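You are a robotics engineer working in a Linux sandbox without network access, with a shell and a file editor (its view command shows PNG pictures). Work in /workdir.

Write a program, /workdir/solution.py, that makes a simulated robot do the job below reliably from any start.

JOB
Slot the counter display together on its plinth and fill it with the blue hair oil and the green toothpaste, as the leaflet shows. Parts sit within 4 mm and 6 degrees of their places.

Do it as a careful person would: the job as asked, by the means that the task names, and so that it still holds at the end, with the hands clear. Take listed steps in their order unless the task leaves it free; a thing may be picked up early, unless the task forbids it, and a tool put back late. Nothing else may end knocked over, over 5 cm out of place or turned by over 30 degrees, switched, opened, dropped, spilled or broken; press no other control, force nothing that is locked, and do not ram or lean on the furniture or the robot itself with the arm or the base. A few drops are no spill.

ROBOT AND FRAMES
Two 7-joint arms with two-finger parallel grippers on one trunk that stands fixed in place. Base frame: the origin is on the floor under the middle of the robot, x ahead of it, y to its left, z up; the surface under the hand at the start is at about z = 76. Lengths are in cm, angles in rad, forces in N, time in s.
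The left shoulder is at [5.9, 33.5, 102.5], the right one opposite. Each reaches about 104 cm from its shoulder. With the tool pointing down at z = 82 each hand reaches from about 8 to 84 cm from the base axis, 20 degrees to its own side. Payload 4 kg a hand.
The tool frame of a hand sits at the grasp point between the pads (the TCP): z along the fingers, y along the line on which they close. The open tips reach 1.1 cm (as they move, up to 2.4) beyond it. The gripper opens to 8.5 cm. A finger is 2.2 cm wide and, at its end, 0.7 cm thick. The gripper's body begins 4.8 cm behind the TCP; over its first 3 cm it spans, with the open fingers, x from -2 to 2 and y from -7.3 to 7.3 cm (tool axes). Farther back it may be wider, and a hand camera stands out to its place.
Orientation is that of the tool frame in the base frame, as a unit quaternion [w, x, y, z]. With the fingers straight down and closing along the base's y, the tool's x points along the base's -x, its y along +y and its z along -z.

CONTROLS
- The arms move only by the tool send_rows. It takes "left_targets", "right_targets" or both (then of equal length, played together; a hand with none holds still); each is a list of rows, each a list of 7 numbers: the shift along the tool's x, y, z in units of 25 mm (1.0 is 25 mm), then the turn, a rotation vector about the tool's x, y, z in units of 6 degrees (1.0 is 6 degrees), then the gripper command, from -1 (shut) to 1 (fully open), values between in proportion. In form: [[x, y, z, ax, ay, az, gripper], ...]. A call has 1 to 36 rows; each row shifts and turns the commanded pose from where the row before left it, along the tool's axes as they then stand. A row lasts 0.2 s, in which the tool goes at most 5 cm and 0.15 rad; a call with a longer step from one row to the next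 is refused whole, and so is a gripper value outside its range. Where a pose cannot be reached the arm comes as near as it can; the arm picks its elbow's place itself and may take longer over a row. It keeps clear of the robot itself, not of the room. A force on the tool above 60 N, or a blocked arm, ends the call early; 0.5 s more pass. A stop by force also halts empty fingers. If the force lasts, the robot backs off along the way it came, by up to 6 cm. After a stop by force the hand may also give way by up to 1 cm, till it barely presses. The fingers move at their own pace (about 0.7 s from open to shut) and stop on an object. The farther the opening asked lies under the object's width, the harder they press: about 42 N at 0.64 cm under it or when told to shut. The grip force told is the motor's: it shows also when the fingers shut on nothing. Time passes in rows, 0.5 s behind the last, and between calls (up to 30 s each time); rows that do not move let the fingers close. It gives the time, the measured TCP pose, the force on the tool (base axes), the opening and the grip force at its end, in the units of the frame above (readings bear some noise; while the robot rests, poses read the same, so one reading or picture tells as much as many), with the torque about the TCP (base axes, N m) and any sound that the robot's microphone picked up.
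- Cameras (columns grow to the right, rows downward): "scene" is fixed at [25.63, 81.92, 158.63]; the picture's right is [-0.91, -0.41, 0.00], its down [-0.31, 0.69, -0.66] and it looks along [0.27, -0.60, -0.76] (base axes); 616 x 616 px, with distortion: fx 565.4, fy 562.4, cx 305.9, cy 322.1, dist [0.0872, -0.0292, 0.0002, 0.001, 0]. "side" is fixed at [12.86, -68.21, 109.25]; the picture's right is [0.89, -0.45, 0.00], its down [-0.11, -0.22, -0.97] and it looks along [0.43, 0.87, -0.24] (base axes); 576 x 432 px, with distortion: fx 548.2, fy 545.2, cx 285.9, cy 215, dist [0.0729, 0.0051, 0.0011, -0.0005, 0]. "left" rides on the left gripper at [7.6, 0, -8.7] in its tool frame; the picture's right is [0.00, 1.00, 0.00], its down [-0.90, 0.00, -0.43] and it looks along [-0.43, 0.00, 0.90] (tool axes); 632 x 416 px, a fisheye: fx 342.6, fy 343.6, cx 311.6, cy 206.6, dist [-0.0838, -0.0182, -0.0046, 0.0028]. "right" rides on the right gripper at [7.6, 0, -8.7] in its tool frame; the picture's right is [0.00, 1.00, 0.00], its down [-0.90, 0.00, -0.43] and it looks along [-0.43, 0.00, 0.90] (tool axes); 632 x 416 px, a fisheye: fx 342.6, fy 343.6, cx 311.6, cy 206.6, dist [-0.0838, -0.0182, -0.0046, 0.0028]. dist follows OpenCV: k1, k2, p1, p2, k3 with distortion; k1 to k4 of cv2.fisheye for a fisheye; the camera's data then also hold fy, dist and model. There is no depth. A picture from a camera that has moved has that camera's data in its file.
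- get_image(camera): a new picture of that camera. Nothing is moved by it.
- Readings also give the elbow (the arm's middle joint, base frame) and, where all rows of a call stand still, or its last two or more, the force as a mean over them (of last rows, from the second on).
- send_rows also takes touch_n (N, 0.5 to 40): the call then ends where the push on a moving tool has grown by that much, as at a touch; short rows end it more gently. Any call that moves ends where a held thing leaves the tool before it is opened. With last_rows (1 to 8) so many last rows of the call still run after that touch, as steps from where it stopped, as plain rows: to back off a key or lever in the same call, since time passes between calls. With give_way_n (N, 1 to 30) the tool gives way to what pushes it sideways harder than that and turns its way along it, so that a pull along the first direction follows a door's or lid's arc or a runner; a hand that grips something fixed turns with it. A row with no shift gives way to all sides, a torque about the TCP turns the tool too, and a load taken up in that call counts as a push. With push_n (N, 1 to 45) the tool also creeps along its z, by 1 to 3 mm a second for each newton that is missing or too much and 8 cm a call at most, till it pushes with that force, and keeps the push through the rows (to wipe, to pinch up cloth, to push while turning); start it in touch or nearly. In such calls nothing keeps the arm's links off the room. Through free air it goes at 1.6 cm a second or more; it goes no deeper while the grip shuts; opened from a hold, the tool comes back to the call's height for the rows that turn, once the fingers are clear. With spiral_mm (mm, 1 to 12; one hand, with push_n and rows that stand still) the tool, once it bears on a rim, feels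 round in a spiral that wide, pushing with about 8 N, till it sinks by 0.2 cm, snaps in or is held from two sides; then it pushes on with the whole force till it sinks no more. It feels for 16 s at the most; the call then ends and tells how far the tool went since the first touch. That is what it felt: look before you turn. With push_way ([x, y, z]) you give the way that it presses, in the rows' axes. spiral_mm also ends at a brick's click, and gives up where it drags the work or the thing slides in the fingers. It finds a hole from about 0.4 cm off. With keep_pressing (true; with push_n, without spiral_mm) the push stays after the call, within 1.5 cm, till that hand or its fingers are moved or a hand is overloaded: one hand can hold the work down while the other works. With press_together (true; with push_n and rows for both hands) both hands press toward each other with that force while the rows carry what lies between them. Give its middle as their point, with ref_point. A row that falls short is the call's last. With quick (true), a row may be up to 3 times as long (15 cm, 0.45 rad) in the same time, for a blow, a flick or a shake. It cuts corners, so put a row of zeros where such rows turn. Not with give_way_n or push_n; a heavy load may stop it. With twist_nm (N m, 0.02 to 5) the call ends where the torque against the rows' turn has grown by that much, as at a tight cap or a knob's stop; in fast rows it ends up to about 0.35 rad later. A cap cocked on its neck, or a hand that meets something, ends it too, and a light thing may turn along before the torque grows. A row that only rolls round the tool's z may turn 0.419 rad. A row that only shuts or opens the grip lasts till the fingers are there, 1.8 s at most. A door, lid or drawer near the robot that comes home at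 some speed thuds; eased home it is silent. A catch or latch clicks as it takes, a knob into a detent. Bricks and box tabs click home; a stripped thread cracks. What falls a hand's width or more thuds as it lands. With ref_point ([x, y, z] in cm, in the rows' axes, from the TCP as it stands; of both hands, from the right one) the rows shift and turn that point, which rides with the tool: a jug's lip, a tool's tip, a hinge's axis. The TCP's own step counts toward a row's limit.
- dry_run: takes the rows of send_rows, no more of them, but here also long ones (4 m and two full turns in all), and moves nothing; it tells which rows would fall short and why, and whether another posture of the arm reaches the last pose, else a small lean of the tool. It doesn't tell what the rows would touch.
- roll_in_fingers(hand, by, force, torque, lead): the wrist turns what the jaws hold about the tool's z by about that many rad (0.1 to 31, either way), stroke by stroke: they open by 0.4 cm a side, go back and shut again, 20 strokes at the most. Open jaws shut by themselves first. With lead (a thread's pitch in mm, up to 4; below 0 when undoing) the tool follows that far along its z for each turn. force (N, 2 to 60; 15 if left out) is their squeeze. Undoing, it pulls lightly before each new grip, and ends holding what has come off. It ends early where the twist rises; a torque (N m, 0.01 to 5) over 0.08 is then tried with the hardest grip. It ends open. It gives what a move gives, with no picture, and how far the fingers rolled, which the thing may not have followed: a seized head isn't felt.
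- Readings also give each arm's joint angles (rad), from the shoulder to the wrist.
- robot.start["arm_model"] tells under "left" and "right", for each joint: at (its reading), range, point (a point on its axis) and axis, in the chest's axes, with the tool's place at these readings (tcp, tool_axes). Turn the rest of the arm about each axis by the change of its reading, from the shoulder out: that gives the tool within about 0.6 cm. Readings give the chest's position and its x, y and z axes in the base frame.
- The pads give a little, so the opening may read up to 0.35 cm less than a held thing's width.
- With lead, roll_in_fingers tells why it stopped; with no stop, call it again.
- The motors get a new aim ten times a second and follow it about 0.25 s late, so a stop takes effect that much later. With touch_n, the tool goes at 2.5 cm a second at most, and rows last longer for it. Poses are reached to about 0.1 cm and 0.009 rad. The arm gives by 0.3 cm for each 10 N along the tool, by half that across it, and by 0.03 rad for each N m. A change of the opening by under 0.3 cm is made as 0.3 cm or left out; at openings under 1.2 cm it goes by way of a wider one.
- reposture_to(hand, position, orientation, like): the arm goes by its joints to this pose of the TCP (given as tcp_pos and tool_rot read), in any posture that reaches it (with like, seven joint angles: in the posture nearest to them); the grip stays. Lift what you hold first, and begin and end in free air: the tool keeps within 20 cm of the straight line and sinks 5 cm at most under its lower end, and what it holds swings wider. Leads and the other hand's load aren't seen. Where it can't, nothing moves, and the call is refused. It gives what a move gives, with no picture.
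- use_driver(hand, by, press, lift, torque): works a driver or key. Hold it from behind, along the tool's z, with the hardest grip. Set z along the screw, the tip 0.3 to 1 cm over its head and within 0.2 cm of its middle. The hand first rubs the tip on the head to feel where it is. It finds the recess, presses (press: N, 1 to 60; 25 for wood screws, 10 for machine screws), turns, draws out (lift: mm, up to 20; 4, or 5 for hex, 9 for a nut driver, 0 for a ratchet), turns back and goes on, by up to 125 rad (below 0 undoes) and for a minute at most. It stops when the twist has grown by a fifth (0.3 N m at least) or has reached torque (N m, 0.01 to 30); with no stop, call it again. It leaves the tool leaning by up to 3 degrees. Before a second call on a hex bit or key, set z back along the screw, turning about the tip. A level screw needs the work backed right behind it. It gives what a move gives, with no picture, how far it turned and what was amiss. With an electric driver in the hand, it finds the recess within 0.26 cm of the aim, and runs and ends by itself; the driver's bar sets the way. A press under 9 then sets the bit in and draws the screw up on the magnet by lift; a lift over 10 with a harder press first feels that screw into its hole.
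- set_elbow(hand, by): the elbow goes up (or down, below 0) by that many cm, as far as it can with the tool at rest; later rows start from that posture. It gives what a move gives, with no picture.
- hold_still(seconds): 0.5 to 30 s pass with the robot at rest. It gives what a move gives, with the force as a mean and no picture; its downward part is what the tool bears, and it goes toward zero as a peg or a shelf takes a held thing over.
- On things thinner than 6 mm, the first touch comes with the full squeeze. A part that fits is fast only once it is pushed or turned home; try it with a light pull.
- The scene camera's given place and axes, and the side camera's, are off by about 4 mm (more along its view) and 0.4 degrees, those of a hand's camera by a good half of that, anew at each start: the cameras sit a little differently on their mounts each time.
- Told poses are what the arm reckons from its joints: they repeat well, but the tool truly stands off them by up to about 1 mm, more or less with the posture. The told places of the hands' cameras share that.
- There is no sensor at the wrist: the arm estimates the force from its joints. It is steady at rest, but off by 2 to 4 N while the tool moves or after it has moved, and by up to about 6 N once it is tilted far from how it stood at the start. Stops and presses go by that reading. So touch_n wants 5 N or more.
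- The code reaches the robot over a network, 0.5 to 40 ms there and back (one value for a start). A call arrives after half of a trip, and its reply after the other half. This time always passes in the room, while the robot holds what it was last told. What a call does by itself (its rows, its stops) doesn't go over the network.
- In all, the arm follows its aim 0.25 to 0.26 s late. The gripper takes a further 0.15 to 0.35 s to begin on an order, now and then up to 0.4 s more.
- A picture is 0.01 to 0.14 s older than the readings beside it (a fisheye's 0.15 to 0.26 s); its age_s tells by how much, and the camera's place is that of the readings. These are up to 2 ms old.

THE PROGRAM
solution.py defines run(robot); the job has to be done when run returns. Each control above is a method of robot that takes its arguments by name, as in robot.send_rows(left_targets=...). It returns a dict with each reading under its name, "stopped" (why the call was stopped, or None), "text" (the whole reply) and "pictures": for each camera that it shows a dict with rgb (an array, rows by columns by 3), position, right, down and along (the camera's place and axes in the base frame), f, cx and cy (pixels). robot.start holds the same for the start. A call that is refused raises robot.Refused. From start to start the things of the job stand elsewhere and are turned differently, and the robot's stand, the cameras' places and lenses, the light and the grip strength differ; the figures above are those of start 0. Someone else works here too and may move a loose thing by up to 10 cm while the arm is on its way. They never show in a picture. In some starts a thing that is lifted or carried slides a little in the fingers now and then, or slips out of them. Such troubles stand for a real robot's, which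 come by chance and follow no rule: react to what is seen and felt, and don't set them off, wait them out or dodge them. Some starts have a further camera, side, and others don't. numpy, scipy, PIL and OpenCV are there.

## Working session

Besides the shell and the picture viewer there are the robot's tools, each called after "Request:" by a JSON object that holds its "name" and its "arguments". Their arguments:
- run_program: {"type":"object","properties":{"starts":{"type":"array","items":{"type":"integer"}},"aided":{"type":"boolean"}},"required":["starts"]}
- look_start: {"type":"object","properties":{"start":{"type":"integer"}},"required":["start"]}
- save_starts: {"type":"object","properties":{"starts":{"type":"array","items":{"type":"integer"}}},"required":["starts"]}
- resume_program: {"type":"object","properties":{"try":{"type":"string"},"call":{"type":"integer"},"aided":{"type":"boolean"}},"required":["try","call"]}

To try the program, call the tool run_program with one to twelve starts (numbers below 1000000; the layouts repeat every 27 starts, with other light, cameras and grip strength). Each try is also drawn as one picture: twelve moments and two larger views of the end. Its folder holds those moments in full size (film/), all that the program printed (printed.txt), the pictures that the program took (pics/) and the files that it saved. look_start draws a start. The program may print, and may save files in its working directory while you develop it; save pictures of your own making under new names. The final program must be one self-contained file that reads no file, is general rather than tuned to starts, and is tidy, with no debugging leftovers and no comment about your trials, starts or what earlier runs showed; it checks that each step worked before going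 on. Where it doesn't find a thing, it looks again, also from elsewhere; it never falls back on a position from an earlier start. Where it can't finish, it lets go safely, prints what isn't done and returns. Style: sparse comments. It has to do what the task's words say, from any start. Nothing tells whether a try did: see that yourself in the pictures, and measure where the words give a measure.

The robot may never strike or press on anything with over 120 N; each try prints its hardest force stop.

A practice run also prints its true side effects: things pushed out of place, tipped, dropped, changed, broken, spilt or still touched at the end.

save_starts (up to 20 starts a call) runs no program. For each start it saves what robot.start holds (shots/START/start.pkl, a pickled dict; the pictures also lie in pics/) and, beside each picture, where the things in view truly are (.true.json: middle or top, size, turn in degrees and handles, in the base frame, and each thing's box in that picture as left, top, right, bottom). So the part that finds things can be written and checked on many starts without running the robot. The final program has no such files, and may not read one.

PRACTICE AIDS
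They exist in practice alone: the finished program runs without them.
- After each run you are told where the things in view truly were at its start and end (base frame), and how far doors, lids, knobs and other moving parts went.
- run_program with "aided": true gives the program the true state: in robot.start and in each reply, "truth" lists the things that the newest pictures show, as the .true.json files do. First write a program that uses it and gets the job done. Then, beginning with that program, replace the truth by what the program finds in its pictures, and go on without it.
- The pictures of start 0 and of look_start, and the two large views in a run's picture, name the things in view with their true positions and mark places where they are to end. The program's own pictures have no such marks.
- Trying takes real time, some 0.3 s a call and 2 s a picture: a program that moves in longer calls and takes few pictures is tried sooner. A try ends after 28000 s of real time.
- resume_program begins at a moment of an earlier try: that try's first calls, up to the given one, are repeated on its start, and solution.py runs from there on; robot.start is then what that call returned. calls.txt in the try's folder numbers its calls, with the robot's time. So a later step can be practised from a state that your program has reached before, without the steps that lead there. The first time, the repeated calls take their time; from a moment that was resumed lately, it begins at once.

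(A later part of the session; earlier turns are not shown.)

```bash
cd /workdir && ls && cat build.sh && wc -l src/*
```

```text
build.sh
dev
pics
runs
shots
solution.py
src
start0
tab.py
#!/bin/bash
# ./build.sh            final build (note lines stripped)
# ./build.sh dev [DROPS] [SEED]  e.g. ./build.sh dev "dict(side=.5,yellow=1,red=1,toothpaste=.4,hair=.4,header=1)"
cd /workdir
if [ "$1" = dev ]; then cat src/*.py dev/hook.py > solution.py; echo "_DROP=${2:-dict()}; _SEED=${3:-0}" >> solution.py
else cat src/*.py | grep -vE '^ *note\(' > solution.py; fi
python3 -c "import solution" && wc -l solution.py
  141 src/a_geom.py
  144 src/b_shapes.py
   43 src/c_hand.py
  370 src/d_vision.py
  155 src/e_arms.py
  266 src/f_table.py
  173 src/g_plan.py
  582 src/h_job.py
 1874 total
```

```bash
cd /workdir && cat src/a_geom.py src/b_shapes.py src/c_hand.py
```

```text
"""Builds the counter display and fills it, in the leaflet's order. Lengths are in cm, angles in rad."""
import copy
import itertools
from collections import namedtuple
from functools import cached_property, lru_cache, partial

import cv2
import numpy as np
from scipy import ndimage
from scipy.spatial.transform import Rotation

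TABLE = 76.0
HANDS = ("left", "right")
SIDE = {"left": 1, "right": -1}
X, Y, Z = np.eye(3)
DEG = np.pi / 180


class Trouble(Exception):
    """A step went wrong; the thing, if given, may not be where it was last seen."""

    def __init__(self, words, thing=None):
        super().__init__(words)
        self.thing = thing


# ---------------------------------------------------------------- poses

def rot(vector):
    return cv2.Rodrigues(np.asarray(vector, float))[0]


def rotvec(matrix):
    return Rotation.from_matrix(matrix[:3, :3]).as_rotvec()


def pose(position=(0, 0, 0), rotation=np.eye(3)):
    T = np.eye(4)
    T[:3, :3], T[:3, 3] = rotation, position
    return T


def inv(T):
    return np.linalg.inv(T)


def apply(T, points):
    return np.asarray(points, float) @ T[:3, :3].T + T[:3, 3]


def shifted(T, by):
    return pose(T[:3, 3] + by, T[:3, :3])


def nudge(six):
    return pose(six[:3], rot(six[3:]))


def offset(A, B):
    D = inv(A) @ B
    return np.r_[D[:3, 3], rotvec(D)]


def apart(A, B):
    d = offset(A, B)
    return np.linalg.norm(d[:3]), np.linalg.norm(d[3:])


def unit(v):
    return v / (np.linalg.norm(v, axis=-1, keepdims=True) + 1e-12)


def wrap(angle):
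    return (angle + np.pi) % (2 * np.pi) - np.pi


def heading(v):
    return np.arctan2(v[1], v[0])


class Boxes:
    """Oriented boxes, for lines of sight and for clearances."""

    def __init__(self, items):
        items = list(items)
        self.R = np.array([T[:3, :3] for T, _ in items], np.float32).reshape(-1, 3, 3)
        self.centre = np.array([T[:3, 3] for T, _ in items], np.float32).reshape(-1, 3)
        self.half = np.array([h for _, h in items], np.float32).reshape(-1, 3)

    def hit(self, eye, points, grow=0.0):
        """The share of the way from the eye to each point at which the first box is met, or 1."""
        if not len(self.half) or not len(points):
            return np.ones(len(points), np.float32)
        origin = ((eye - self.centre)[:, None] @ self.R).astype(np.float32)
        step = 1 / ((points - eye).astype(np.float32) @ self.R + 1e-9)
        middle, spread = -origin * step, (self.half[:, None] + grow) * np.abs(step)
        lo, hi = middle - spread, middle + spread
        enter = np.maximum(np.maximum(lo[..., 0], lo[..., 1]), lo[..., 2])
        leave = np.minimum(np.minimum(hi[..., 0], hi[..., 1]), hi[..., 2])
        return np.where((enter < leave) & (enter < 1) & (enter > 0), enter, 1).min(0)

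    def hide(self, eye, points, grow=0.0):
        return self.hit(eye, points, grow) < 1

    def gap(self, points, limit=6.0):
        lo, hi = points.min(0), points.max(0)
        span = (np.abs(self.R) @ self.half[..., None])[..., 0] + limit
        near = ((self.centre + span > lo) & (self.centre - span < hi)).all(1)
        if not near.any():
            return limit
        q = np.abs((points.astype(np.float32) - self.centre[near, None]) @ self.R[near]) - self.half[near, None]
        inside = np.minimum(np.maximum(np.maximum(q[..., 0], q[..., 1]), q[..., 2]), 0)
        out = np.maximum(q, 0)
        return min(limit, float((np.sqrt(np.einsum("bpk,bpk->bp", out, out)) + inside).min()))


def box(x0, x1, y0, y1, z0, z1):
    lo, hi = np.array([x0, y0, z0], float), np.array([x1, y1, z1], float)
    return pose((lo + hi) / 2), np.abs(hi - lo) / 2


def beam(a, b, half_x, half_y):
    a, b = np.asarray(a, float), np.asarray(b, float)
    z = unit(b - a)
    y = unit(np.cross(z, X if abs(z[0]) < 0.9 else Y))
    return pose((a + b) / 2, np.c_[np.cross(y, z), y, z]), np.array([half_x, half_y, np.linalg.norm(b - a) / 2])


def moved(T, boxes):
    return [(T @ B, half) for B, half in boxes]


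def lattice(boxes, step, inset=0.0, shell=False):
    out = []
    for T, half in boxes:
        half = np.maximum(half - inset, 0)
        axes = [np.linspace(-h, h, int(np.ceil(2 * h / step)) + 1) for h in half]
        grid = np.stack(np.meshgrid(*axes), -1).reshape(-1, 3)
        out.append(apply(T, grid[(np.abs(grid) > half - 1e-6).any(1)] if shell else grid))
    return np.vstack(out)


# ---------------------------------------------------------------- the parts; each has its origin in the middle of its foot

SPAN = 10.8                       # grooves, shelf slots and header notches, from the middle
PITCH = 3.8
PLINTH_TOP, GROOVE_FLOOR = 2.2, 0.6
RED_TAB, YELLOW_TAB, FORK = (-3.4, 4.6), (1.7, 6.6), (5.1, 14.0)    # y and z of the seats on a side panel
TAB, NOTCH = 1.35, 1.5


def prism(loops, axis, lo, hi):
    """Edges of an extruded outline (anticlockwise) with holes (clockwise): ends, face normals, sharpness."""
    w, u, v = np.roll(np.eye(3), -axis, 0)
    edges = []
    for loop in loops:
        corners = np.array([a * u + b * v for a, b in loop])
        ends = np.roll(corners, -1, 0)
        normals = unit(np.cross(ends - corners, w))
        for a, b, n, before in zip(corners, ends, normals, np.roll(normals, 1, 0)):
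            edges += [(a + lo * w, b + lo * w, n, -w, True), (a + hi * w, b + hi * w, n, w, True),
                      (a + lo * w, a + hi * w, n, before, n @ before < 0.6)]
    return edges


def oblong(x, y, length, width, radius=0.0):
    loop = []
    for k, (sx, sy) in enumerate(((1, 1), (-1, 1), (-1, -1), (1, -1))):
        for a in (k + np.linspace(0, 1, 3 if radius else 1)) * np.pi / 2:
            loop.append((x + sx * (length / 2 - radius) + radius * np.cos(a),
                         y + sy * (width / 2 - radius) + radius * np.sin(a)))
    return loop


def loft(sections, sides=24):
    """Edges of a smooth body through sections of (height, half length, half width, squareness)."""
    a = (np.arange(sides) + 0.5) * 2 * np.pi / sides
    c, s = np.cos(a), np.sin(a)
    rings = [np.c_[rx * np.sign(c) * np.abs(c) ** (2 / e), ry * np.sign(s) * np.abs(s) ** (2 / e), np.full(sides, z)]
             for z, rx, ry, e in sections]
    normals = [unit(np.cross(np.roll(low, -1, 0) - low, high - low)) for low, high in zip(rings, rings[1:])]
    edges = [(low[i], high[i], n[i], n[i - 1], False) for low, high, n in zip(rings, rings[1:], normals) for i in range(sides)]
    for ring, below, above in zip(rings, [[-Z] * sides] + normals, normals + [[Z] * sides]):
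        edges += [(ring[i - 1], ring[i], below[i - 1], above[i - 1], below[i - 1] @ above[i - 1] < 0.2) for i in range(sides)]
    return edges


class Shape:
    """Prints are edges at which the colour ends within a face; it lies to their right."""

    def __init__(self, colour, edges, boxes, patches=None, prints=(), step=0.3):
        rows = []
        for k, (a, b, n1, n2, sharp) in enumerate([*edges, *prints]):
            count = max(1, int(round(np.linalg.norm(b - a) / step)))
            rows += [np.r_[a + (b - a) * (i + 0.5) / count, (b - a) / count, n1, n2, sharp, k >= len(edges)] for i in range(count)]
        rows = np.array(rows)
        self.points, self.along, self.n1, self.n2 = (rows[:, i:i + 3] for i in (0, 3, 6, 9))
        self.sharp, self.printed = rows[:, 12:].T > 0
        self.outward = np.where(self.printed[:, None], np.cross(self.n1, self.along), self.n1 + self.n2)
        self.colour, self.boxes, self.solid = colour, boxes, Boxes(boxes)
        self.paint = np.random.default_rng(0).permutation(lattice(patches or boxes, 0.7, inset=0.3))
        self.hull = lattice(boxes, 1.0, shell=True)
        self.lo, self.hi = self.hull.min(0), self.hull.max(0)
        self.middle, self.axis = (self.lo + self.hi) / 2, np.eye(3)[np.argmax(self.hi - self.lo)]


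class Bulk:
    """Something that only hides and obstructs."""
    colour = None

    def __init__(self, *boxes):
        self.boxes = list(boxes)


class Patch:
    def __init__(self, colour, *boxes, frame=np.eye(4)):
        self.colour, self.paint = colour, np.random.default_rng(0).permutation(lattice(moved(frame, boxes), 0.6))


def plinth_shape():
    edges = prism([oblong(0, 0, 25, 15)], 2, 0, PLINTH_TOP)
    for x in (-SPAN, SPAN):
        edges += prism([oblong(x, 0, 0.9, 12.4)[::-1]], 2, GROOVE_FLOOR, PLINTH_TOP)[1::3]
    return Shape("wood", edges, [box(-12.5, 12.5, -7.5, 7.5, 0, PLINTH_TOP)],
                 [box(-10, 10, -7.3, 7.3, PLINTH_TOP, PLINTH_TOP)], step=0.4)


def panel_shape():
    def tab(y, z):
        return [(y + 0.9, z), (y + 0.9, z + 0.95), (y + 0.65, z + TAB), (y - 0.65, z + TAB), (y - 0.9, z + 0.95), (y - 0.9, z)]

    low, high = RED_TAB[1], YELLOW_TAB[1]
    outline = [(-6, 0), (6, 0), (6, 16.5), (5.55, 16.5), (5.4, 16.2), (5.4, FORK[1]), (4.8, FORK[1]), (4.8, 16.2), (4.65, 16.5),
               (4.2, 16.5), (4.2, high), *tab(*YELLOW_TAB), (-0.8, high), (-0.8, low), *tab(*RED_TAB), (-6, low)]
    blocks = [(-6, 6, 0, low), (-0.8, 6, low, high), (4.2, 6, high, FORK[1]), (4.2, 4.6, FORK[1], 16.5), (5.6, 6, FORK[1], 16.5)]
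    blocks += [(y - 0.75, y + 0.75, z, z + 1.2) for y, z in (RED_TAB, YELLOW_TAB)]
    return Shape("navy", prism([outline], 0, -0.3, 0.3), [box(-0.3, 0.3, *b) for b in blocks])


def shelf_shape(colour, length, width, radius):
    holes = [(-SPAN, 0.95, 2.12, 0)] + [(i * PITCH, length, width, radius) for i in range(-2, 3)] + [(SPAN, 0.95, 2.12, 0)]
    loops = [oblong(0, 0, 24, 4.4)] + [oblong(x, 0, *size)[::-1] for x, *size in holes]
    cuts = [-12] + [x + s * l / 2 for x, l, _, _ in holes for s in (-1, 1)] + [12]
    boxes = [box(-12, 12, s * width / 2, s * 2.2, 0, 0.5) for s in (-1, 1)]
    boxes += [box(a, b, -width / 2 - 0.1, width / 2 + 0.1, 0, 0.5) for a, b in zip(cuts[::2], cuts[1::2])]
    return Shape(colour, prism(loops, 2, 0, 0.5), boxes)


def header_shape():
    def notch(x):
        return [(x - 0.6, 0), (x - 0.4, 0.6), (x - 0.4, NOTCH), (x + 0.4, NOTCH), (x + 0.4, 0.6), (x + 0.6, 0)]

    outline = [(-12.5, 0), *notch(-SPAN), *notch(SPAN), (12.5, 0), (12.5, 7.5), (-12.5, 7.5)]
    blocks = [(-12.5, 12.5, NOTCH, 7.5), (-10.1, 10.1, 0, NOTCH), (-12.5, -11.5, 0, NOTCH), (11.5, 12.5, 0, NOTCH)]
    return Shape("navy", prism([[(z, x) for x, z in outline[::-1]]], 1, -0.2, 0.2),
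                 [box(a, b, -0.2, 0.2, c, d) for a, b, c, d in blocks])


def bottle_shape():
    body = loft([(0, 1.12, 0.75, 3.3), (0.55, 1.33, 0.93, 3.3), (6.5, 1.33, 0.93, 3.3), (7.3, 1.06, 0.82, 2.8), (8.6, 0.5, 0.48, 2)])
    edges = [edge for edge in body if edge[0][2] < 8] + loft([(8.62, 0.78, 0.78, 2), (10.55, 0.78, 0.78, 2)])
    label = [(x, 0.93 * (1 - abs(x / 1.33) ** 3.3) ** 0.3, z) for z, s in ((0.9, 1.02), (5.75, -1.02)) for x in np.linspace(-s, s, 5)]
    prints = [(a, b, s * Y, s * Y, True) for s in (-1, 1) for corners in [np.multiply(label, [s, s, 1])]
              for a, b in zip(corners, np.roll(corners, 1, 0))]
    boxes = [box(-1.27, 1.27, -0.4, 0.4, 0.6, 6.4), box(-0.9, 0.9, -0.82, 0.82, 0.5, 6.6), box(-0.35, 0.35, -0.35, 0.35, 0, 9),
             box(-0.53, 0.53, -0.53, 0.53, 8.62, 10.5)]
    patches = [box(-0.9, 0.9, -0.7, 0.7, 5.9, 8.1), box(-1.2, 1.2, -0.7, 0.7, 0, 1), *(box(s, 1.3 * s, -0.4, 0.4, 1, 6) for s in (-1, 1))]
    return Shape("blue", edges, boxes, patches, prints, step=0.2)


PLINTH, PANEL, HEADER = plinth_shape(), panel_shape(), header_shape()
YELLOW, RED = shelf_shape("yellow", 2.45, 2.22, 0), shelf_shape("red", 3.05, 2.25, 0.5)
CARTON = Shape("green", prism([oblong(0, 0, 2.1, 1.9)], 2, 0, 11), [box(-1.05, 1.05, -0.95, 0.95, 0, 11)], step=0.2)
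BOTTLE = bottle_shape()


# what else stands on the table, with a margin, and the colours by which it is found
PAGE = pose(rotation=rot(30 * DEG * Y))
CLUTTER = {
    "leaflet": (Bulk(*moved(PAGE, [box(-1, 12, -1, 43, -5, 32)])),
                [Patch("red", box(0, 0, 2, 12.5, 2.8, 4.4), frame=PAGE), Patch("yellow", box(0, 0, 2, 12.5, 5.2, 6.8), frame=PAGE),
                 Patch("wood", box(0, 0, 2, 12.5, 7.5, 8.2), box(0, 0, 31, 37, 21.5, 23.5), frame=PAGE)]),
    "spray bottle": (Bulk(box(-4, 4, -4.5, 4.5, 0, 28), box(-2.8, 2.8, -6.6, 6.6, 0, 28)),
                     [Patch("teal", *(box(x, x, s * y, s * y, 1, 10) for x, y in ((-2.9, 1), (-2.4, 3), (-1.7, 4.3), (-1.1, 4.9)) for s in (1, -1)))]),
    "tape dispenser": (Bulk(box(-9.5, 9.5, -4.8, 4.8, 0, 11.5)), [Patch("red", *(box(-8, 8, y, y, 0.5, 4.5) for y in (-2.8, 2.8)))])}

# ---------------------------------------------------------------- the robot's own shape

UPPER_ARM, FOREARM, WRIST = 42.1, 31.4, 31.0
LENS = np.array([7.6, 0, -8.7])
DOWN = np.diag([-1.0, 1, -1])


def tip(width):
    return np.sqrt(5.7 ** 2 - (width / 2 - 0.5) ** 2) - 3.26


def finger_boxes(width):
    y, z = width / 2, tip(width)
    boxes = []
    for s in (-1, 1):
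        boxes += [box(-1.1, 1.1, s * y, s * (y + 0.7), z - 3.75, z),
                  box(-0.8, 0.8, s * (y + 0.7), s * (y + 1.3), z - 4.3, z - 0.6),
                  box(-1.4, 1.4, s * (y + 0.2), s * (y + 3.1), z - 5.7, z - 4.2),
                  beam((0, s * (y + 0.9), z - 5.2), (0, s * 1.3, -8.4), 1.9, 0.6),
                  beam((0, s * (y + 2.6), z - 5.3), (0, s * 6.3, z - 10), 1.2, 0.6)]
    return boxes + [box(-1.6, 1.6, -3, 3, -6.5, -5), box(-2, 2, -5, 5, -10, -6.5)]


BODY_BOXES = [box(-3.7, 3.7, -3.7, 3.7, -15, -9.5), box(-4, 4, -4, 4, -WRIST - 3, -15), box(0, 8, -4.7, 4.7, -19, -14.5),
              box(6.3, 10, -1.5, 1.5, -12.3, -8.1), box(3, 8, -0.8, 0.8, -14, -10.7), box(-5.6, -3.3, -1.6, 1.6, -12, -8.3)]


def tool_pose(readings, hand):
    w, *xyz = readings[hand + "_tool_rot"]
    return pose(readings[hand + "_tcp_pos"], Rotation.from_quat([*xyz, w]).as_matrix())


def shoulder(hand):
    return np.array([5.9, 33.5 * SIDE[hand], 102.5])


def arm_boxes(readings, hand):
    T, elbow = tool_pose(readings, hand), np.array(readings[hand + "_elbow"])
    links = [beam(shoulder(hand) - 30 * Z, shoulder(hand), 6, 6), beam(shoulder(hand), elbow, 6.5, 6.5),
             beam(elbow, apply(T, -WRIST * Z), 6, 6), (pose(elbow), np.full(3, 6.5))]
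    return moved(T, finger_boxes(readings[hand + "_width"]) + BODY_BOXES) + links
```

```bash
cd /workdir && cat src/d_vision.py src/e_arms.py
```

```text
# ---------------------------------------------------------------- pictures

# hue and its tolerance in degrees, saturation from and to, greatest brightness against the table cloth
COLOURS = {"red": (2, 11, 0.15, 0.4, 2), "wood": (26, 11, 0.12, 0.3, 2), "yellow": (47, 9, 0.2, 0.45, 2),
           "green": (102, 25, 0.14, 0.3, 2), "teal": (170, 17, 0.12, 0.3, 2), "blue": (204, 10, 0.22, 0.45, 2),
           "navy": (228, 15, 0.12, 0.36, 0.85)}


def ramp(value, lo, hi):
    return np.clip((value - lo) / (hi - lo), 0, 1)


def sample(image, uv):
    uv = uv.astype(np.float32)
    return cv2.remap(image, uv[..., 0], uv[..., 1], cv2.INTER_LINEAR, borderMode=cv2.BORDER_REPLICATE)


class Unknown:
    """A pose to be estimated, and its spread about where it is expected, along and about its own axes."""

    def __init__(self, T, spread):
        self.T, self.expected, self.spread = T.copy(), T.copy(), np.maximum(spread, 1e-5)


class View:
    """A picture. The camera truly stands at its told place, moved by its mount's error and by the arm's."""

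    def __init__(self, name, picture, mount, readings):
        self.name, self.data, self.mount = name, picture, mount
        u, _, v = np.linalg.svd(np.c_[picture["right"], picture["down"], picture["along"]])
        self.told = pose(picture["position"], u @ v)
        self.sag = Unknown(np.eye(4), np.repeat([0.05, 0.0015], 3))
        self.focal = np.array([picture["f"], picture.get("fy", picture["f"])])
        self.centre = np.array([picture["cx"], picture["cy"]])
        self.size = np.array(picture["rgb"].shape[1::-1])
        boxes = []
        for hand in HANDS:
            own = moved(tool_pose(readings, hand), finger_boxes(readings[hand + "_width"]))
            boxes += own if hand == name else arm_boxes(readings, hand)
        self.robot = Boxes(boxes)
        self.image = cv2.GaussianBlur(np.asarray(picture["rgb"], np.float32), (0, 0), 0.6)
        self.slopes = [cv2.Scharr(self.image, -1, dx, 1 - dx) / 32 for dx in (1, 0)]
        self.hsv = cv2.cvtColor(cv2.GaussianBlur(self.image, (0, 0), 0.5) / self.white(), cv2.COLOR_RGB2HSV)
        self.maps = {}

    @property
    def T(self):
        return self.told @ self.mount.T @ self.sag.T

    def white(self):
        uv, seen = self.project(lattice([box(35, 75, -30, 60, TABLE, TABLE)], 1.0))
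        cloth = self.at(self.image, uv[seen]) if seen.sum() > 100 else self.image[::8, ::8].reshape(-1, 3)
        return np.maximum(np.median(cloth[cloth.min(1) >= np.percentile(cloth.min(1), 75)], 0), 30)

    def at(self, image, uv):
        uv = np.clip(np.round(uv), 0, self.size - 1).astype(int)
        return image[uv[..., 1], uv[..., 0]]

    def colour(self, name):
        if name not in self.maps:
            hue, tolerance, pale, full, bright = COLOURS[name]
            off = np.abs((self.hsv[..., 0] - hue + 180) % 360 - 180)
            self.maps[name] = (ramp(off, 1.4 * tolerance, 0.7 * tolerance) * ramp(self.hsv[..., 1], pale, full)
                               * ramp(self.hsv[..., 2], bright + 0.2, bright) * ramp(self.hsv[..., 2], 0.04, 0.12))
        return self.maps[name]

    def project(self, points):
        q = apply(inv(self.T), points)
        k = np.r_[self.data.get("dist", []), np.zeros(5)]
        r = np.hypot(q[..., 0], q[..., 1]) + 1e-9
        angle = np.arctan2(r, q[..., 2])
        if self.data.get("model") == "fisheye":
            a2 = angle ** 2
            flat = q[..., :2] * (angle * (1 + a2 * (k[0] + a2 * (k[1] + a2 * (k[2] + a2 * k[3])))) / r)[..., None]
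        else:
            x, y = (q[..., i] / np.maximum(q[..., 2], 1e-3) for i in (0, 1))
            r2 = x * x + y * y
            gain = 1 + r2 * (k[0] + r2 * (k[1] + r2 * k[4]))
            flat = np.stack([x * gain + 2 * k[2] * x * y + k[3] * (r2 + 2 * x * x),
                             y * gain + k[2] * (r2 + 2 * y * y) + 2 * k[3] * x * y], -1)
        uv = flat * self.focal + self.centre
        return uv, (angle < 0.98) & (uv > 3).all(-1) & (uv < self.size - 4).all(-1)

    def cast(self, things):
        """For each pixel, the distance to the robot or the first of the things, and that thing's number or -1."""
        pixels = np.stack(np.meshgrid(*(np.arange(1, n, 3.0) for n in self.size)), -1)
        lens = np.array([[self.focal[0], 0, self.centre[0]], [0, self.focal[1], self.centre[1]], [0, 0, 1]])
        model = cv2.fisheye if self.data.get("model") == "fisheye" else cv2
        flat = model.undistortPoints(pixels.reshape(-1, 1, 2), lens, np.array(self.data.get("dist", np.zeros(4)), float))[:, 0]
        far = apply(self.T, 300 * unit(np.c_[flat, np.ones(len(flat))]))
        depths = 300 * np.array([self.robot.hit(self.T[:3, 3], far, 0.2)] + [Boxes(t.boxes()).hit(self.T[:3, 3], far) for t in things])
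        return [cv2.resize(layer.reshape(pixels.shape[:2]).astype(np.float32), self.size.tolist(), interpolation=cv2.INTER_NEAREST)
                for layer in (depths.min(0), depths.argmin(0) - 1)]

    def close_to(self, point):
        return np.linalg.norm(point - self.T[:3, 3]) < 45 and self.project(point)[1]

    def sees(self, points, others=None):
        uv, seen = self.project(points)
        eye = self.T[:3, 3]
        seen[seen] = ~self.robot.hide(eye, points[seen], 0.15)
        if others is not None:
            seen[seen] = ~others.hide(eye, points[seen], 0.08)
        return uv, seen


class Outline:
    """The edges of a shape that a view should show, and what the picture holds across each of them."""

    def __init__(self, view, shape, T, others, reach):
        self.view = view
        eye = apply(inv(T), view.T[:3, 3])
        sight = unit(eye - shape.points)
        front1, front2 = ((sight * n).sum(1) > 0 for n in (shape.n1, shape.n2))
        i = np.flatnonzero((front1 != front2) | (shape.sharp & front1))
        i = i[~shape.solid.hide(eye, shape.points[i], -0.03)]
        uv, seen = view.sees(apply(T, shape.points[i]), others)
        i, self.uv = i[seen], uv[seen]
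        self.local, self.count = shape.points[i], len(i)
        if self.count < 8:
            return
        self.points = apply(T, self.local)
        jacobian = np.stack([view.project(self.points + 0.01 * a)[0] - self.uv for a in (X, Y, Z)], -1) / 0.01
        along = np.einsum("nij,nj->ni", jacobian, shape.along[i] @ T[:3, :3].T)
        outward = np.einsum("nij,nj->ni", jacobian, shape.outward[i] @ T[:3, :3].T)
        normal = unit(along[:, ::-1] * [1, -1])
        self.normal = normal * np.where((normal * outward).sum(1) < 0, -1, 1)[:, None]
        self.gain = np.einsum("ni,nij->nj", self.normal, jacobian)
        self.zoom = np.maximum(np.linalg.norm(self.gain, axis=1) / 14, 1)
        beside = self.points + 2.5 * self.gain / (self.gain ** 2).sum(1, keepdims=True)
        self.rim = (front1 != front2)[i] & ~shape.solid.hide(eye, eye + 3 * (apply(inv(T), beside) - eye)) | shape.printed[i]
        self.weight = np.minimum(np.linalg.norm(along, axis=1) / 3, 1) * np.where(self.rim, 1, 0.5)
        self.steps = np.arange(-reach, reach + 0.1, 0.5)
        across = self.uv[:, None] + self.steps[:, None] * self.normal[:, None]
        slope = sum(sample(s, across) * self.normal[:, None, k, None] for k, s in enumerate(view.slopes))
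        tint = slope - slope.mean(-1, keepdims=True)
        self.contrast = np.sqrt((slope ** 2).mean(-1) + 3 * (tint ** 2).mean(-1))
        paint = sample(view.colour(shape.colour), across)
        falls = -ndimage.gaussian_filter1d(paint, 2.5, axis=1, order=1, mode="nearest") * 6
        self.merit = self.contrast / (self.contrast + 12) + 0.6 * falls * self.rim[:, None]

    def motion(self, T, points):
        """Pixels across each edge for each unit of shift and turn in the frame T."""
        gain = self.gain @ T[:3, :3]
        return np.c_[gain, np.cross(apply(inv(T), points), gain)]

    def match(self, width):
        c = self.contrast
        peak = (c[:, 1:-1] >= c[:, :-2]) & (c[:, 1:-1] > c[:, 2:]) & (c[:, 1:-1] > 2.5)
        worth = peak * np.maximum(self.merit[:, 1:-1], 0.01) * np.exp(-0.5 * (self.steps[1:-1] / width) ** 2)
        rows, k = np.arange(self.count), worth.argmax(1) + 1
        before, at, after = (c[rows, np.clip(k + d, 0, c.shape[1] - 1)] for d in (-2, 0, 2))
        self.miss = self.steps[k] + np.clip((after - before) / (2 * np.maximum(2 * at - before - after, 1e-3)), -0.5, 0.5)
        self.found = self.uv + self.miss[:, None] * self.normal
        self.trust = peak[rows, k - 1] * ramp(at, 2, 9)
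        self.hit = self.trust * ramp(np.abs(self.miss) / self.zoom, 1.5, 0.7)


class Body(Unknown):
    """Things that are fitted to the pictures as one rigid whole."""

    def __init__(self, things, spread, frame=None):
        super().__init__(things[0].T if frame is None else frame, np.array(spread, float))
        self.members = [(thing, inv(self.T) @ thing.T) for thing in things]
        self.support, self.shown, self.error, self.backing = 0.0, 0.0, self.spread, np.zeros(6)

    def put(self, T):
        self.T = T
        for thing, place in self.members:
            thing.T = T @ place

    def outlines(self, views, scene, reach):
        out = []
        for thing, _ in self.members:
            if thing.shape.colour is None:
                continue
            others = Boxes(b for other in scene if other is not thing for b in other.boxes())
            lines = [Outline(view, thing.shape, thing.T, others, reach) for view in views]
            out += [(thing, line) for line in lines if line.count >= 8]
        return out

    def grope(self, views, scene, rng):
        """Finds the best overlap of edges within the spread, by sampling from coarse to fine."""
        mean, root = offset(self.expected, self.T) / self.spread, np.eye(6) * 1.3
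        for _ in range(2):
            start = mean
            lines = [line for _, line in self.outlines(views, scene, 24)]
            if not lines:
                return
            motion = np.vstack([line.motion(self.T, line.points) for line in lines]) * self.spread
            merit = np.vstack([line.merit * line.weight[:, None] for line in lines]).astype(np.float32)
            weight = np.concatenate([line.weight for line in lines])
            some = rng.permutation(len(motion))[:700]
            motion, merit = motion[some], merit[some] / weight[some].sum()
            last = merit.shape[1] - 1
            for _ in range(5):
                blur = np.clip(0.6 * np.sqrt(((motion @ root) ** 2).sum(1).mean()), 0.5, 4)
                table = ndimage.gaussian_filter1d(merit, blur, axis=1)
                table[:, [0, -1]] = 0
                tries = mean + rng.standard_normal((700, 6)) @ root.T
                cells = np.clip((2 * (tries - start) @ motion.T + last / 2 + 0.5).astype(np.int32), 0, last)
                score = table.ravel()[cells + np.arange(len(some)) * (last + 1)].sum(1) - 0.003 * (tries ** 2).sum(1)
                best = tries[np.argsort(-score)[:35]]
                mean = best[:12].mean(0)
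                root = np.linalg.cholesky((best - mean).T @ (best - mean) / len(best) + 1e-6 * np.eye(6))
            self.put(self.expected @ nudge(mean * self.spread))


def adjust(matches, unknowns, scale):
    """Robust least squares over bodies and cameras; gives the covariance."""
    slot = {id(u): slice(6 * k, 6 * k + 6) for k, u in enumerate(unknowns)}
    stiffness = np.concatenate([u.spread for u in unknowns]) ** -2.0
    for _ in range(3):
        H = np.diag(stiffness)
        g = -stiffness * np.concatenate([offset(u.expected, u.T) for u in unknowns])
        for body, thing, line in matches:
            points = apply(thing.T, line.local)
            miss = ((line.found - line.view.project(points)[0]) * line.normal).sum(1)
            weight = line.weight * line.trust / (1 + (miss / scale) ** 2) ** 2
            camera = -line.motion(line.view.T, points)
            terms = [(slot[id(u)], J) for u, J in ((body, line.motion(body.T, points)), (line.view.mount, camera),
                                                   (line.view.sag, camera)) if id(u) in slot]
            for a, Ja in terms:
                g[a] += Ja.T @ (weight * miss)
                for b, Jb in terms:
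                    H[a, b] += (Ja.T * weight) @ Jb
        step = np.linalg.solve(H, g)
        for u in unknowns:
            u.T = u.T @ nudge(step[slot[id(u)]])
            if isinstance(u, Body):
                u.put(u.T)
    return np.linalg.inv(H)


def settle(bodies, views, scene, cameras=(), widths=(2.0, 1.3, 1.0)):
    """Draws the bodies, and the given camera errors, to the nearest edges, and notes how well they then fit."""
    def matches(width):
        found = [(body, thing, line) for body in bodies for thing, line in body.outlines(views, scene, 6)]
        for _, _, line in found:
            line.match(width)
        return found

    for width in widths:
        error = np.sqrt(np.diag(adjust(matches(width), [*bodies, *cameras], width)))
    final = matches(1.0)
    for k, body in enumerate(bodies):
        lines = [line for owner, _, line in final if owner is body]
        body.error = error[6 * k:6 * k + 6]
        body.shown = sum((line.weight * line.rim).sum() for line in lines)
        body.support = sum((line.weight * line.rim) @ line.hit for line in lines) / (body.shown + 2)
        if lines:
            stake = np.vstack([np.abs(line.motion(body.T, line.points)) * (line.weight / line.zoom)[:, None] for line in lines])
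            body.backing = np.concatenate([line.hit for line in lines]) @ stake / (stake.sum(0) + 1e-6)


class Thing:
    def __init__(self, name, shape, T=None):
        self.name, self.shape, self.T = name, shape, T

    def boxes(self):
        return [] if self.T is None else moved(self.T, self.shape.boxes)

    @property
    def middle(self):
        return apply(self.T, self.shape.middle)


class Scan:
    """Where above the table the colours lie, as several views agree on it. Known things are left out."""
    CELL, CORNER = 0.5, np.array([12, -60, TABLE])

    def __init__(self, views, known):
        self.views, self.known = views, [thing for thing in known if thing.T is not None]
        self.casts = [view.cast(self.known) for view in views]
        self.sights, self.paints, self.levels = {}, {}, {}
        self.grid = self.CORNER[:2] + self.CELL * np.dstack(np.mgrid[:176, :300])

    def sight(self, view, depth, z):
        points = np.dstack([self.grid, np.full(self.grid.shape[:2], z)])
        uv, seen = view.project(points)
        return uv.astype(np.float32), seen & (np.linalg.norm(points - view.T[:3, 3], axis=-1) < view.at(depth, uv) + 0.3)

    def paint(self, view, owner, colour):
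        taken = np.isin(owner, [k for k, thing in enumerate(self.known) if thing.shape.colour == colour])
        free = cv2.erode(np.float32(~taken), np.ones((9, 9)))
        filled = cv2.erode(cv2.dilate(view.colour(colour) * free, np.ones((7, 7))), np.ones((5, 5)))
        return np.dstack([filled * free, free])

    def level(self, colour, z):
        z = round(z * 2) / 2
        if z not in self.sights:
            self.sights[z] = [self.sight(view, depth, z) for view, (depth, _) in zip(self.views, self.casts)]
        if colour not in self.paints:
            self.paints[colour] = [self.paint(view, owner, colour) for view, (_, owner) in zip(self.views, self.casts)]
        if (colour, z) not in self.levels:
            looks = np.array([sample(paint, uv) * seen[..., None] for paint, (uv, seen) in zip(self.paints[colour], self.sights[z])])
            votes, voters = looks[..., 0], looks[..., 1]
            mean = np.expm1(np.log1p(4 * votes).sum(0) / (0.7 + voters.sum(0))) / 4
            self.levels[colour, z] = (mean * ramp(votes.sum(0), 0.5, 1.5)).astype(np.float32)
        return self.levels[colour, z]

    def volume(self, colour):
        return np.dstack([self.level(colour, TABLE + self.CELL * k) for k in range(46)])

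    def spot(self, colour, near):
        """The middle of the strongest patch of a colour, by preference close to a point."""
        volume = ndimage.gaussian_filter(self.volume(colour) ** 2, 1.5)
        volume *= (0.3 + ramp(np.linalg.norm(self.grid - near[:2], axis=-1), 45, 15))[..., None]
        return self.CORNER + self.CELL * np.array(np.unravel_index(volume.argmax(), volume.shape)) if volume.max() > 0.01 else None

    def tumble(self, shape, spot, rng):
        """Poses, turned any way, in which a shape covers its colours round a spot; best first."""
        volume, corners = self.volume(shape.colour), lattice(shape.boxes, 30) - shape.middle

        def score(turns, middles, count):
            cells = (turns @ (shape.paint[:count] - shape.middle).T + (middles - self.CORNER)[..., None]) / self.CELL
            lowest = (turns[:, 2] @ corners.T).min(1) + middles[:, 2]
            return ndimage.map_coordinates(volume, cells.swapaxes(0, 1), order=1).mean(1) - 0.3 * np.maximum(TABLE - lowest, 0)

        cells = np.argwhere(volume > 0.02)
        odds = volume[tuple(cells.T)] ** 3.0 * np.exp(-np.sum((self.CORNER + self.CELL * cells - spot) ** 2, axis=1) / 20)
        anchors = self.CORNER + self.CELL * rng.choice(cells, 40000, p=odds / odds.sum())
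        turns = Rotation.from_quat(rng.standard_normal((40000, 4))).as_matrix()
        square = Rotation.create_group("O").as_matrix()[rng.integers(24, size=20000)]
        turns[::2] = Rotation.from_rotvec(rng.uniform(0, 2 * np.pi, (20000, 1)) * Z).as_matrix() @ square
        middles = anchors - (turns @ (rng.choice(shape.paint, 40000) - shape.middle)[..., None])[..., 0]
        scores = score(turns, middles, 40)
        for keep, step in ((300, 1.0), (150, 0.5), (100, 0.25), (100, 0.1)):
            best = np.argsort(-scores)[:keep]
            turns, middles = turns[best], middles[best]
            scores = score(turns, middles, 150)
            for _ in range(60):
                noise = rng.standard_normal((keep, 6)) * step * (rng.random((keep, 6)) < 0.5)
                tries = turns @ Rotation.from_rotvec(0.25 * noise[:, 3:]).as_matrix(), middles + (turns @ noise[:, :3, None])[..., 0]
                new = score(*tries, 150)
                better = new > scores
                turns[better], middles[better], scores[better] = tries[0][better], tries[1][better], new[better]
        found = []
        for k in np.argsort(-scores):
            T = pose(middles[k] - turns[k] @ shape.middle, turns[k])
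            marks = apply(T, shape.hull[::7])
            if all(np.linalg.norm(marks[:, None] - apply(other, shape.hull), axis=-1).min(1).max() > 1.2 for _, other in found):
                found.append((scores[k], T))
        return found

    def search(self, members, count, near=None, radius=15):
        """The likeliest poses on the table for a rigid group of (shape, place in the group), best first."""
        marks = [(shape.colour, point, 1 / len(members) / len(points)) for shape, place in members
                 for points in [apply(place, shape.paint[:200 // len(members)])] for point in points]
        rows, columns = self.grid.shape[:2]
        pad = int(max(np.hypot(*point[:2]) for _, point, _ in marks) / self.CELL) + 2
        padded = {key: np.pad(self.level(key[0], TABLE + key[1] / 2), pad)
                  for key in {(colour, round(point[2] * 2)) for colour, point, _ in marks}}
        yaws = np.arange(0, 360, 4) * DEG
        scores = np.zeros((len(yaws), rows, columns), np.float32)
        for score, yaw in zip(scores, yaws):
            turn = rot(yaw * Z)
            for colour, point, share in marks:
                i, j = pad + np.round((turn @ point)[:2] / self.CELL).astype(int)
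                score += np.float32(share) * padded[colour, round(point[2] * 2)][i:i + rows, j:j + columns]
        if near is not None:
            scores *= np.linalg.norm(self.grid - near[:2, 3], axis=-1) < radius
            scores[np.abs(wrap(yaws - heading(near[:3, 0]))) > 42 * DEG] = 0
        found = []
        for _ in range(count):
            k, i, j = np.unravel_index(scores.argmax(), scores.shape)
            found.append((float(scores[k, i, j]), pose([*self.grid[i, j], TABLE], rot(yaws[k] * Z))))
            scores[np.abs(wrap(yaws - yaws[k])) < 14 * DEG, max(i - 4, 0):i + 5, max(j - 4, 0):j + 5] = 0
        return found

# ---------------------------------------------------------------- moving

def aimed(yaw, tilt=0.0):
    """Tool axes that point down and by tilt toward yaw, with the camera behind."""
    return rot(yaw * Z) @ rot(-tilt * Y) @ DOWN


def lean_and_yaw(T):
    axis = np.cross(-Z, T[:3, 2])
    lean = unit(axis) * np.arctan2(np.linalg.norm(axis), -T[2, 2])
    return lean, heading(-rot(-lean) @ T[:3, 0])


def glide(A, B, turn=None, step=3.0, angle=0.12):
    """Poses from A to B, turning about the vertical by turn, or else the short way."""
    (lean_a, yaw_a), (lean_b, yaw_b) = lean_and_yaw(A), lean_and_yaw(B)
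    turn = wrap(yaw_b - yaw_a) if turn is None else turn
    way = B[:3, 3] - A[:3, 3]
    count = max(1, int(np.ceil(max(np.linalg.norm(way) / step, np.hypot(turn, np.linalg.norm(lean_b - lean_a)) / angle))))
    return [pose(A[:3, 3] + s * way, rot(lean_a + s * (lean_b - lean_a)) @ aimed(yaw_a + s * turn))
            for s in np.arange(1, count + 1) / count]


def corner(a, b, opposite):
    return np.arccos(np.clip((a ** 2 + b ** 2 - opposite ** 2) / (2 * a * b), -1, 1))


def strain(hand, T):
    """Below 0 where the arm is at ease, 1 where its elbow or wrist is close to a limit."""
    way = apply(T, -WRIST * Z) - shoulder(hand)
    stretch, way = np.linalg.norm(way), unit(way)
    dip = corner(stretch, FOREARM, UPPER_ARM)
    bend = np.arccos((np.cos(dip) * way - np.sin(dip) * unit(Z - way[2] * way)) @ T[:3, 2])
    return max((stretch - 67) / 5.6, (40 - stretch) / 9, (bend - 1.66) / 0.3)


def elbow_ahead(hand, T):
    """How far the upper arm leans forward. Where it stands upright, the shoulder's joints spin against each other."""
    way = apply(T, -WRIST * Z) - shoulder(hand)
    stretch = np.linalg.norm(way)
    return np.arccos(way[2] / stretch) - corner(stretch, UPPER_ARM, FOREARM)


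def eased(hand, T):
    """The pose leaned away from the robot as far as the arm needs."""
    axis = rot(bearing(hand, T) * Z) @ -Y
    leaned = (pose(T[:3, 3], rot(angle * DEG * axis) @ T[:3, :3]) for angle in range(40))
    return next((P for P in leaned if strain(hand, P) < 1), T)


def bearing(hand, T):
    return heading(apply(T, -WRIST * Z) - shoulder(hand))


def wind(hand, T, about=165 * DEG):
    """How far the last joints are wound from having the camera face the shoulder; they allow about one turn."""
    return about + wrap(SIDE[hand] * (lean_and_yaw(T)[1] - bearing(hand, T)) - about)


def turn_between(hand, A, wound, B):
    return SIDE[hand] * (wind(hand, B) - wound) + wrap(bearing(hand, B) - bearing(hand, A))


BODY_POINTS = lattice(BODY_BOXES, 1.8, shell=True)


@lru_cache(maxsize=None)
def hand_points(width):
    boxes = finger_boxes(width)
    return np.vstack([lattice([boxes[0], boxes[5]], 0.45, shell=True), lattice(boxes, 1.0, shell=True), BODY_POINTS])


class Arms:
    def __init__(self, robot):
        self.robot, self.now = robot, robot.start
        self.aim = {hand: self.tool(hand) for hand in HANDS}
        self.jaw = {hand: self.width(hand) for hand in HANDS}
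        self.resting = True

    def tool(self, hand):
        return tool_pose(self.now, hand)

    def width(self, hand):
        return self.now[hand + "_width"]

    def force(self, hand):
        return np.array(self.now[hand + "_force"])

    def presses(self, hand):
        return np.linalg.norm(self.force(hand)) > 12

    def holds(self, hand):
        return self.now[hand + "_grasp_force"] > 1.5 and self.width(hand) > 0.2

    def wound(self, hand):
        q = self.now[hand + "_joint angles"]
        return wind(hand, self.aim[hand], np.pi - q[6] - q[4] * np.cos(q[5]))

    def twisted(self, hand):
        q = self.now[hand + "_joint angles"]
        return abs(q[0] + SIDE[hand] * bearing(hand, self.tool(hand))) > 1.4 or abs(q[4]) > 2.3

    def untwist(self, hand, T):
        """Goes there by the joints, into the plain posture with the elbow up."""
        like = [-SIDE[hand] * bearing(hand, T), 0.3, 0, 1.3, 0, 1.55, np.pi - wind(hand, T)]
        self.now = self.robot.reposture_to(hand=hand, position=T[:3, 3].tolist(), like=[float(angle) for angle in like],
                                           orientation=np.roll(Rotation.from_matrix(T[:3, :3]).as_quat(), 1).tolist())
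        self.aim[hand], self.resting = self.tool(hand), False
        note("untwisted", hand, self.now[hand + "_joint angles"], apart(T, self.tool(hand)), self.now["stopped"])

    def rows(self, hand, poses):
        jaw = np.clip(self.jaw[hand] / 4.25 - 1, -1, 1)
        steps = [offset(A, B) for A, B in zip([self.aim[hand], *poses], poses)]
        return {hand + "_targets": [np.r_[d[:3] / 2.5, d[3:] / (6 * DEG), jaw].tolist() for d in steps]}

    def reaches(self, hand, poses):
        try:
            return "short" not in self.robot.dry_run(**self.rows(hand, poses[::-int(np.ceil(len(poses) / 30))][::-1]))["text"]
        except self.robot.Refused:
            return False

    def follow(self, hand, poses, **options):
        """Plays the poses, a row each; gives the reason if the robot stopped on the way."""
        for i in range(0, len(poses), 36):
            self.now = self.robot.send_rows(**self.rows(hand, poses[i:i + 36]), **options)
            self.resting = False
            aim, tool = poses[i:i + 36][-1], self.tool(hand)
            distance, angle = apart(aim, tool)
            astray = self.now["stopped"] or (distance > 0.6 or angle > 0.04) and not self.presses(hand)
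            self.aim[hand] = tool if astray else aim if options or self.presses(hand) else aim @ nudge(0.25 * offset(aim, tool))
            if astray:
                return self.now["stopped"] or "fell short"
        return None

    def line(self, hand, T, step=2.0, **options):
        return self.follow(hand, glide(self.aim[hand], T, step=step), **options)

    def trim(self, hand, T, points, within=0.06):
        """Corrects the aim till the given points of the tool frame are read to be where T has them."""
        stopped = None
        for _ in range(4):
            if stopped or self.presses(hand) or np.abs(apply(self.tool(hand), points) - apply(T, points))[:, :2].max() < within:
                break
            stopped = self.follow(hand, [self.aim[hand] @ nudge(0.7 * offset(self.tool(hand), T))] * 2)
        return stopped

    def grip(self, hand, width):
        self.jaw[hand] = width
        self.follow(hand, [self.aim[hand]])

    def rest(self, seconds=0.6):
        if not self.resting:
            self.now, self.resting = self.robot.hold_still(seconds=seconds), True
```

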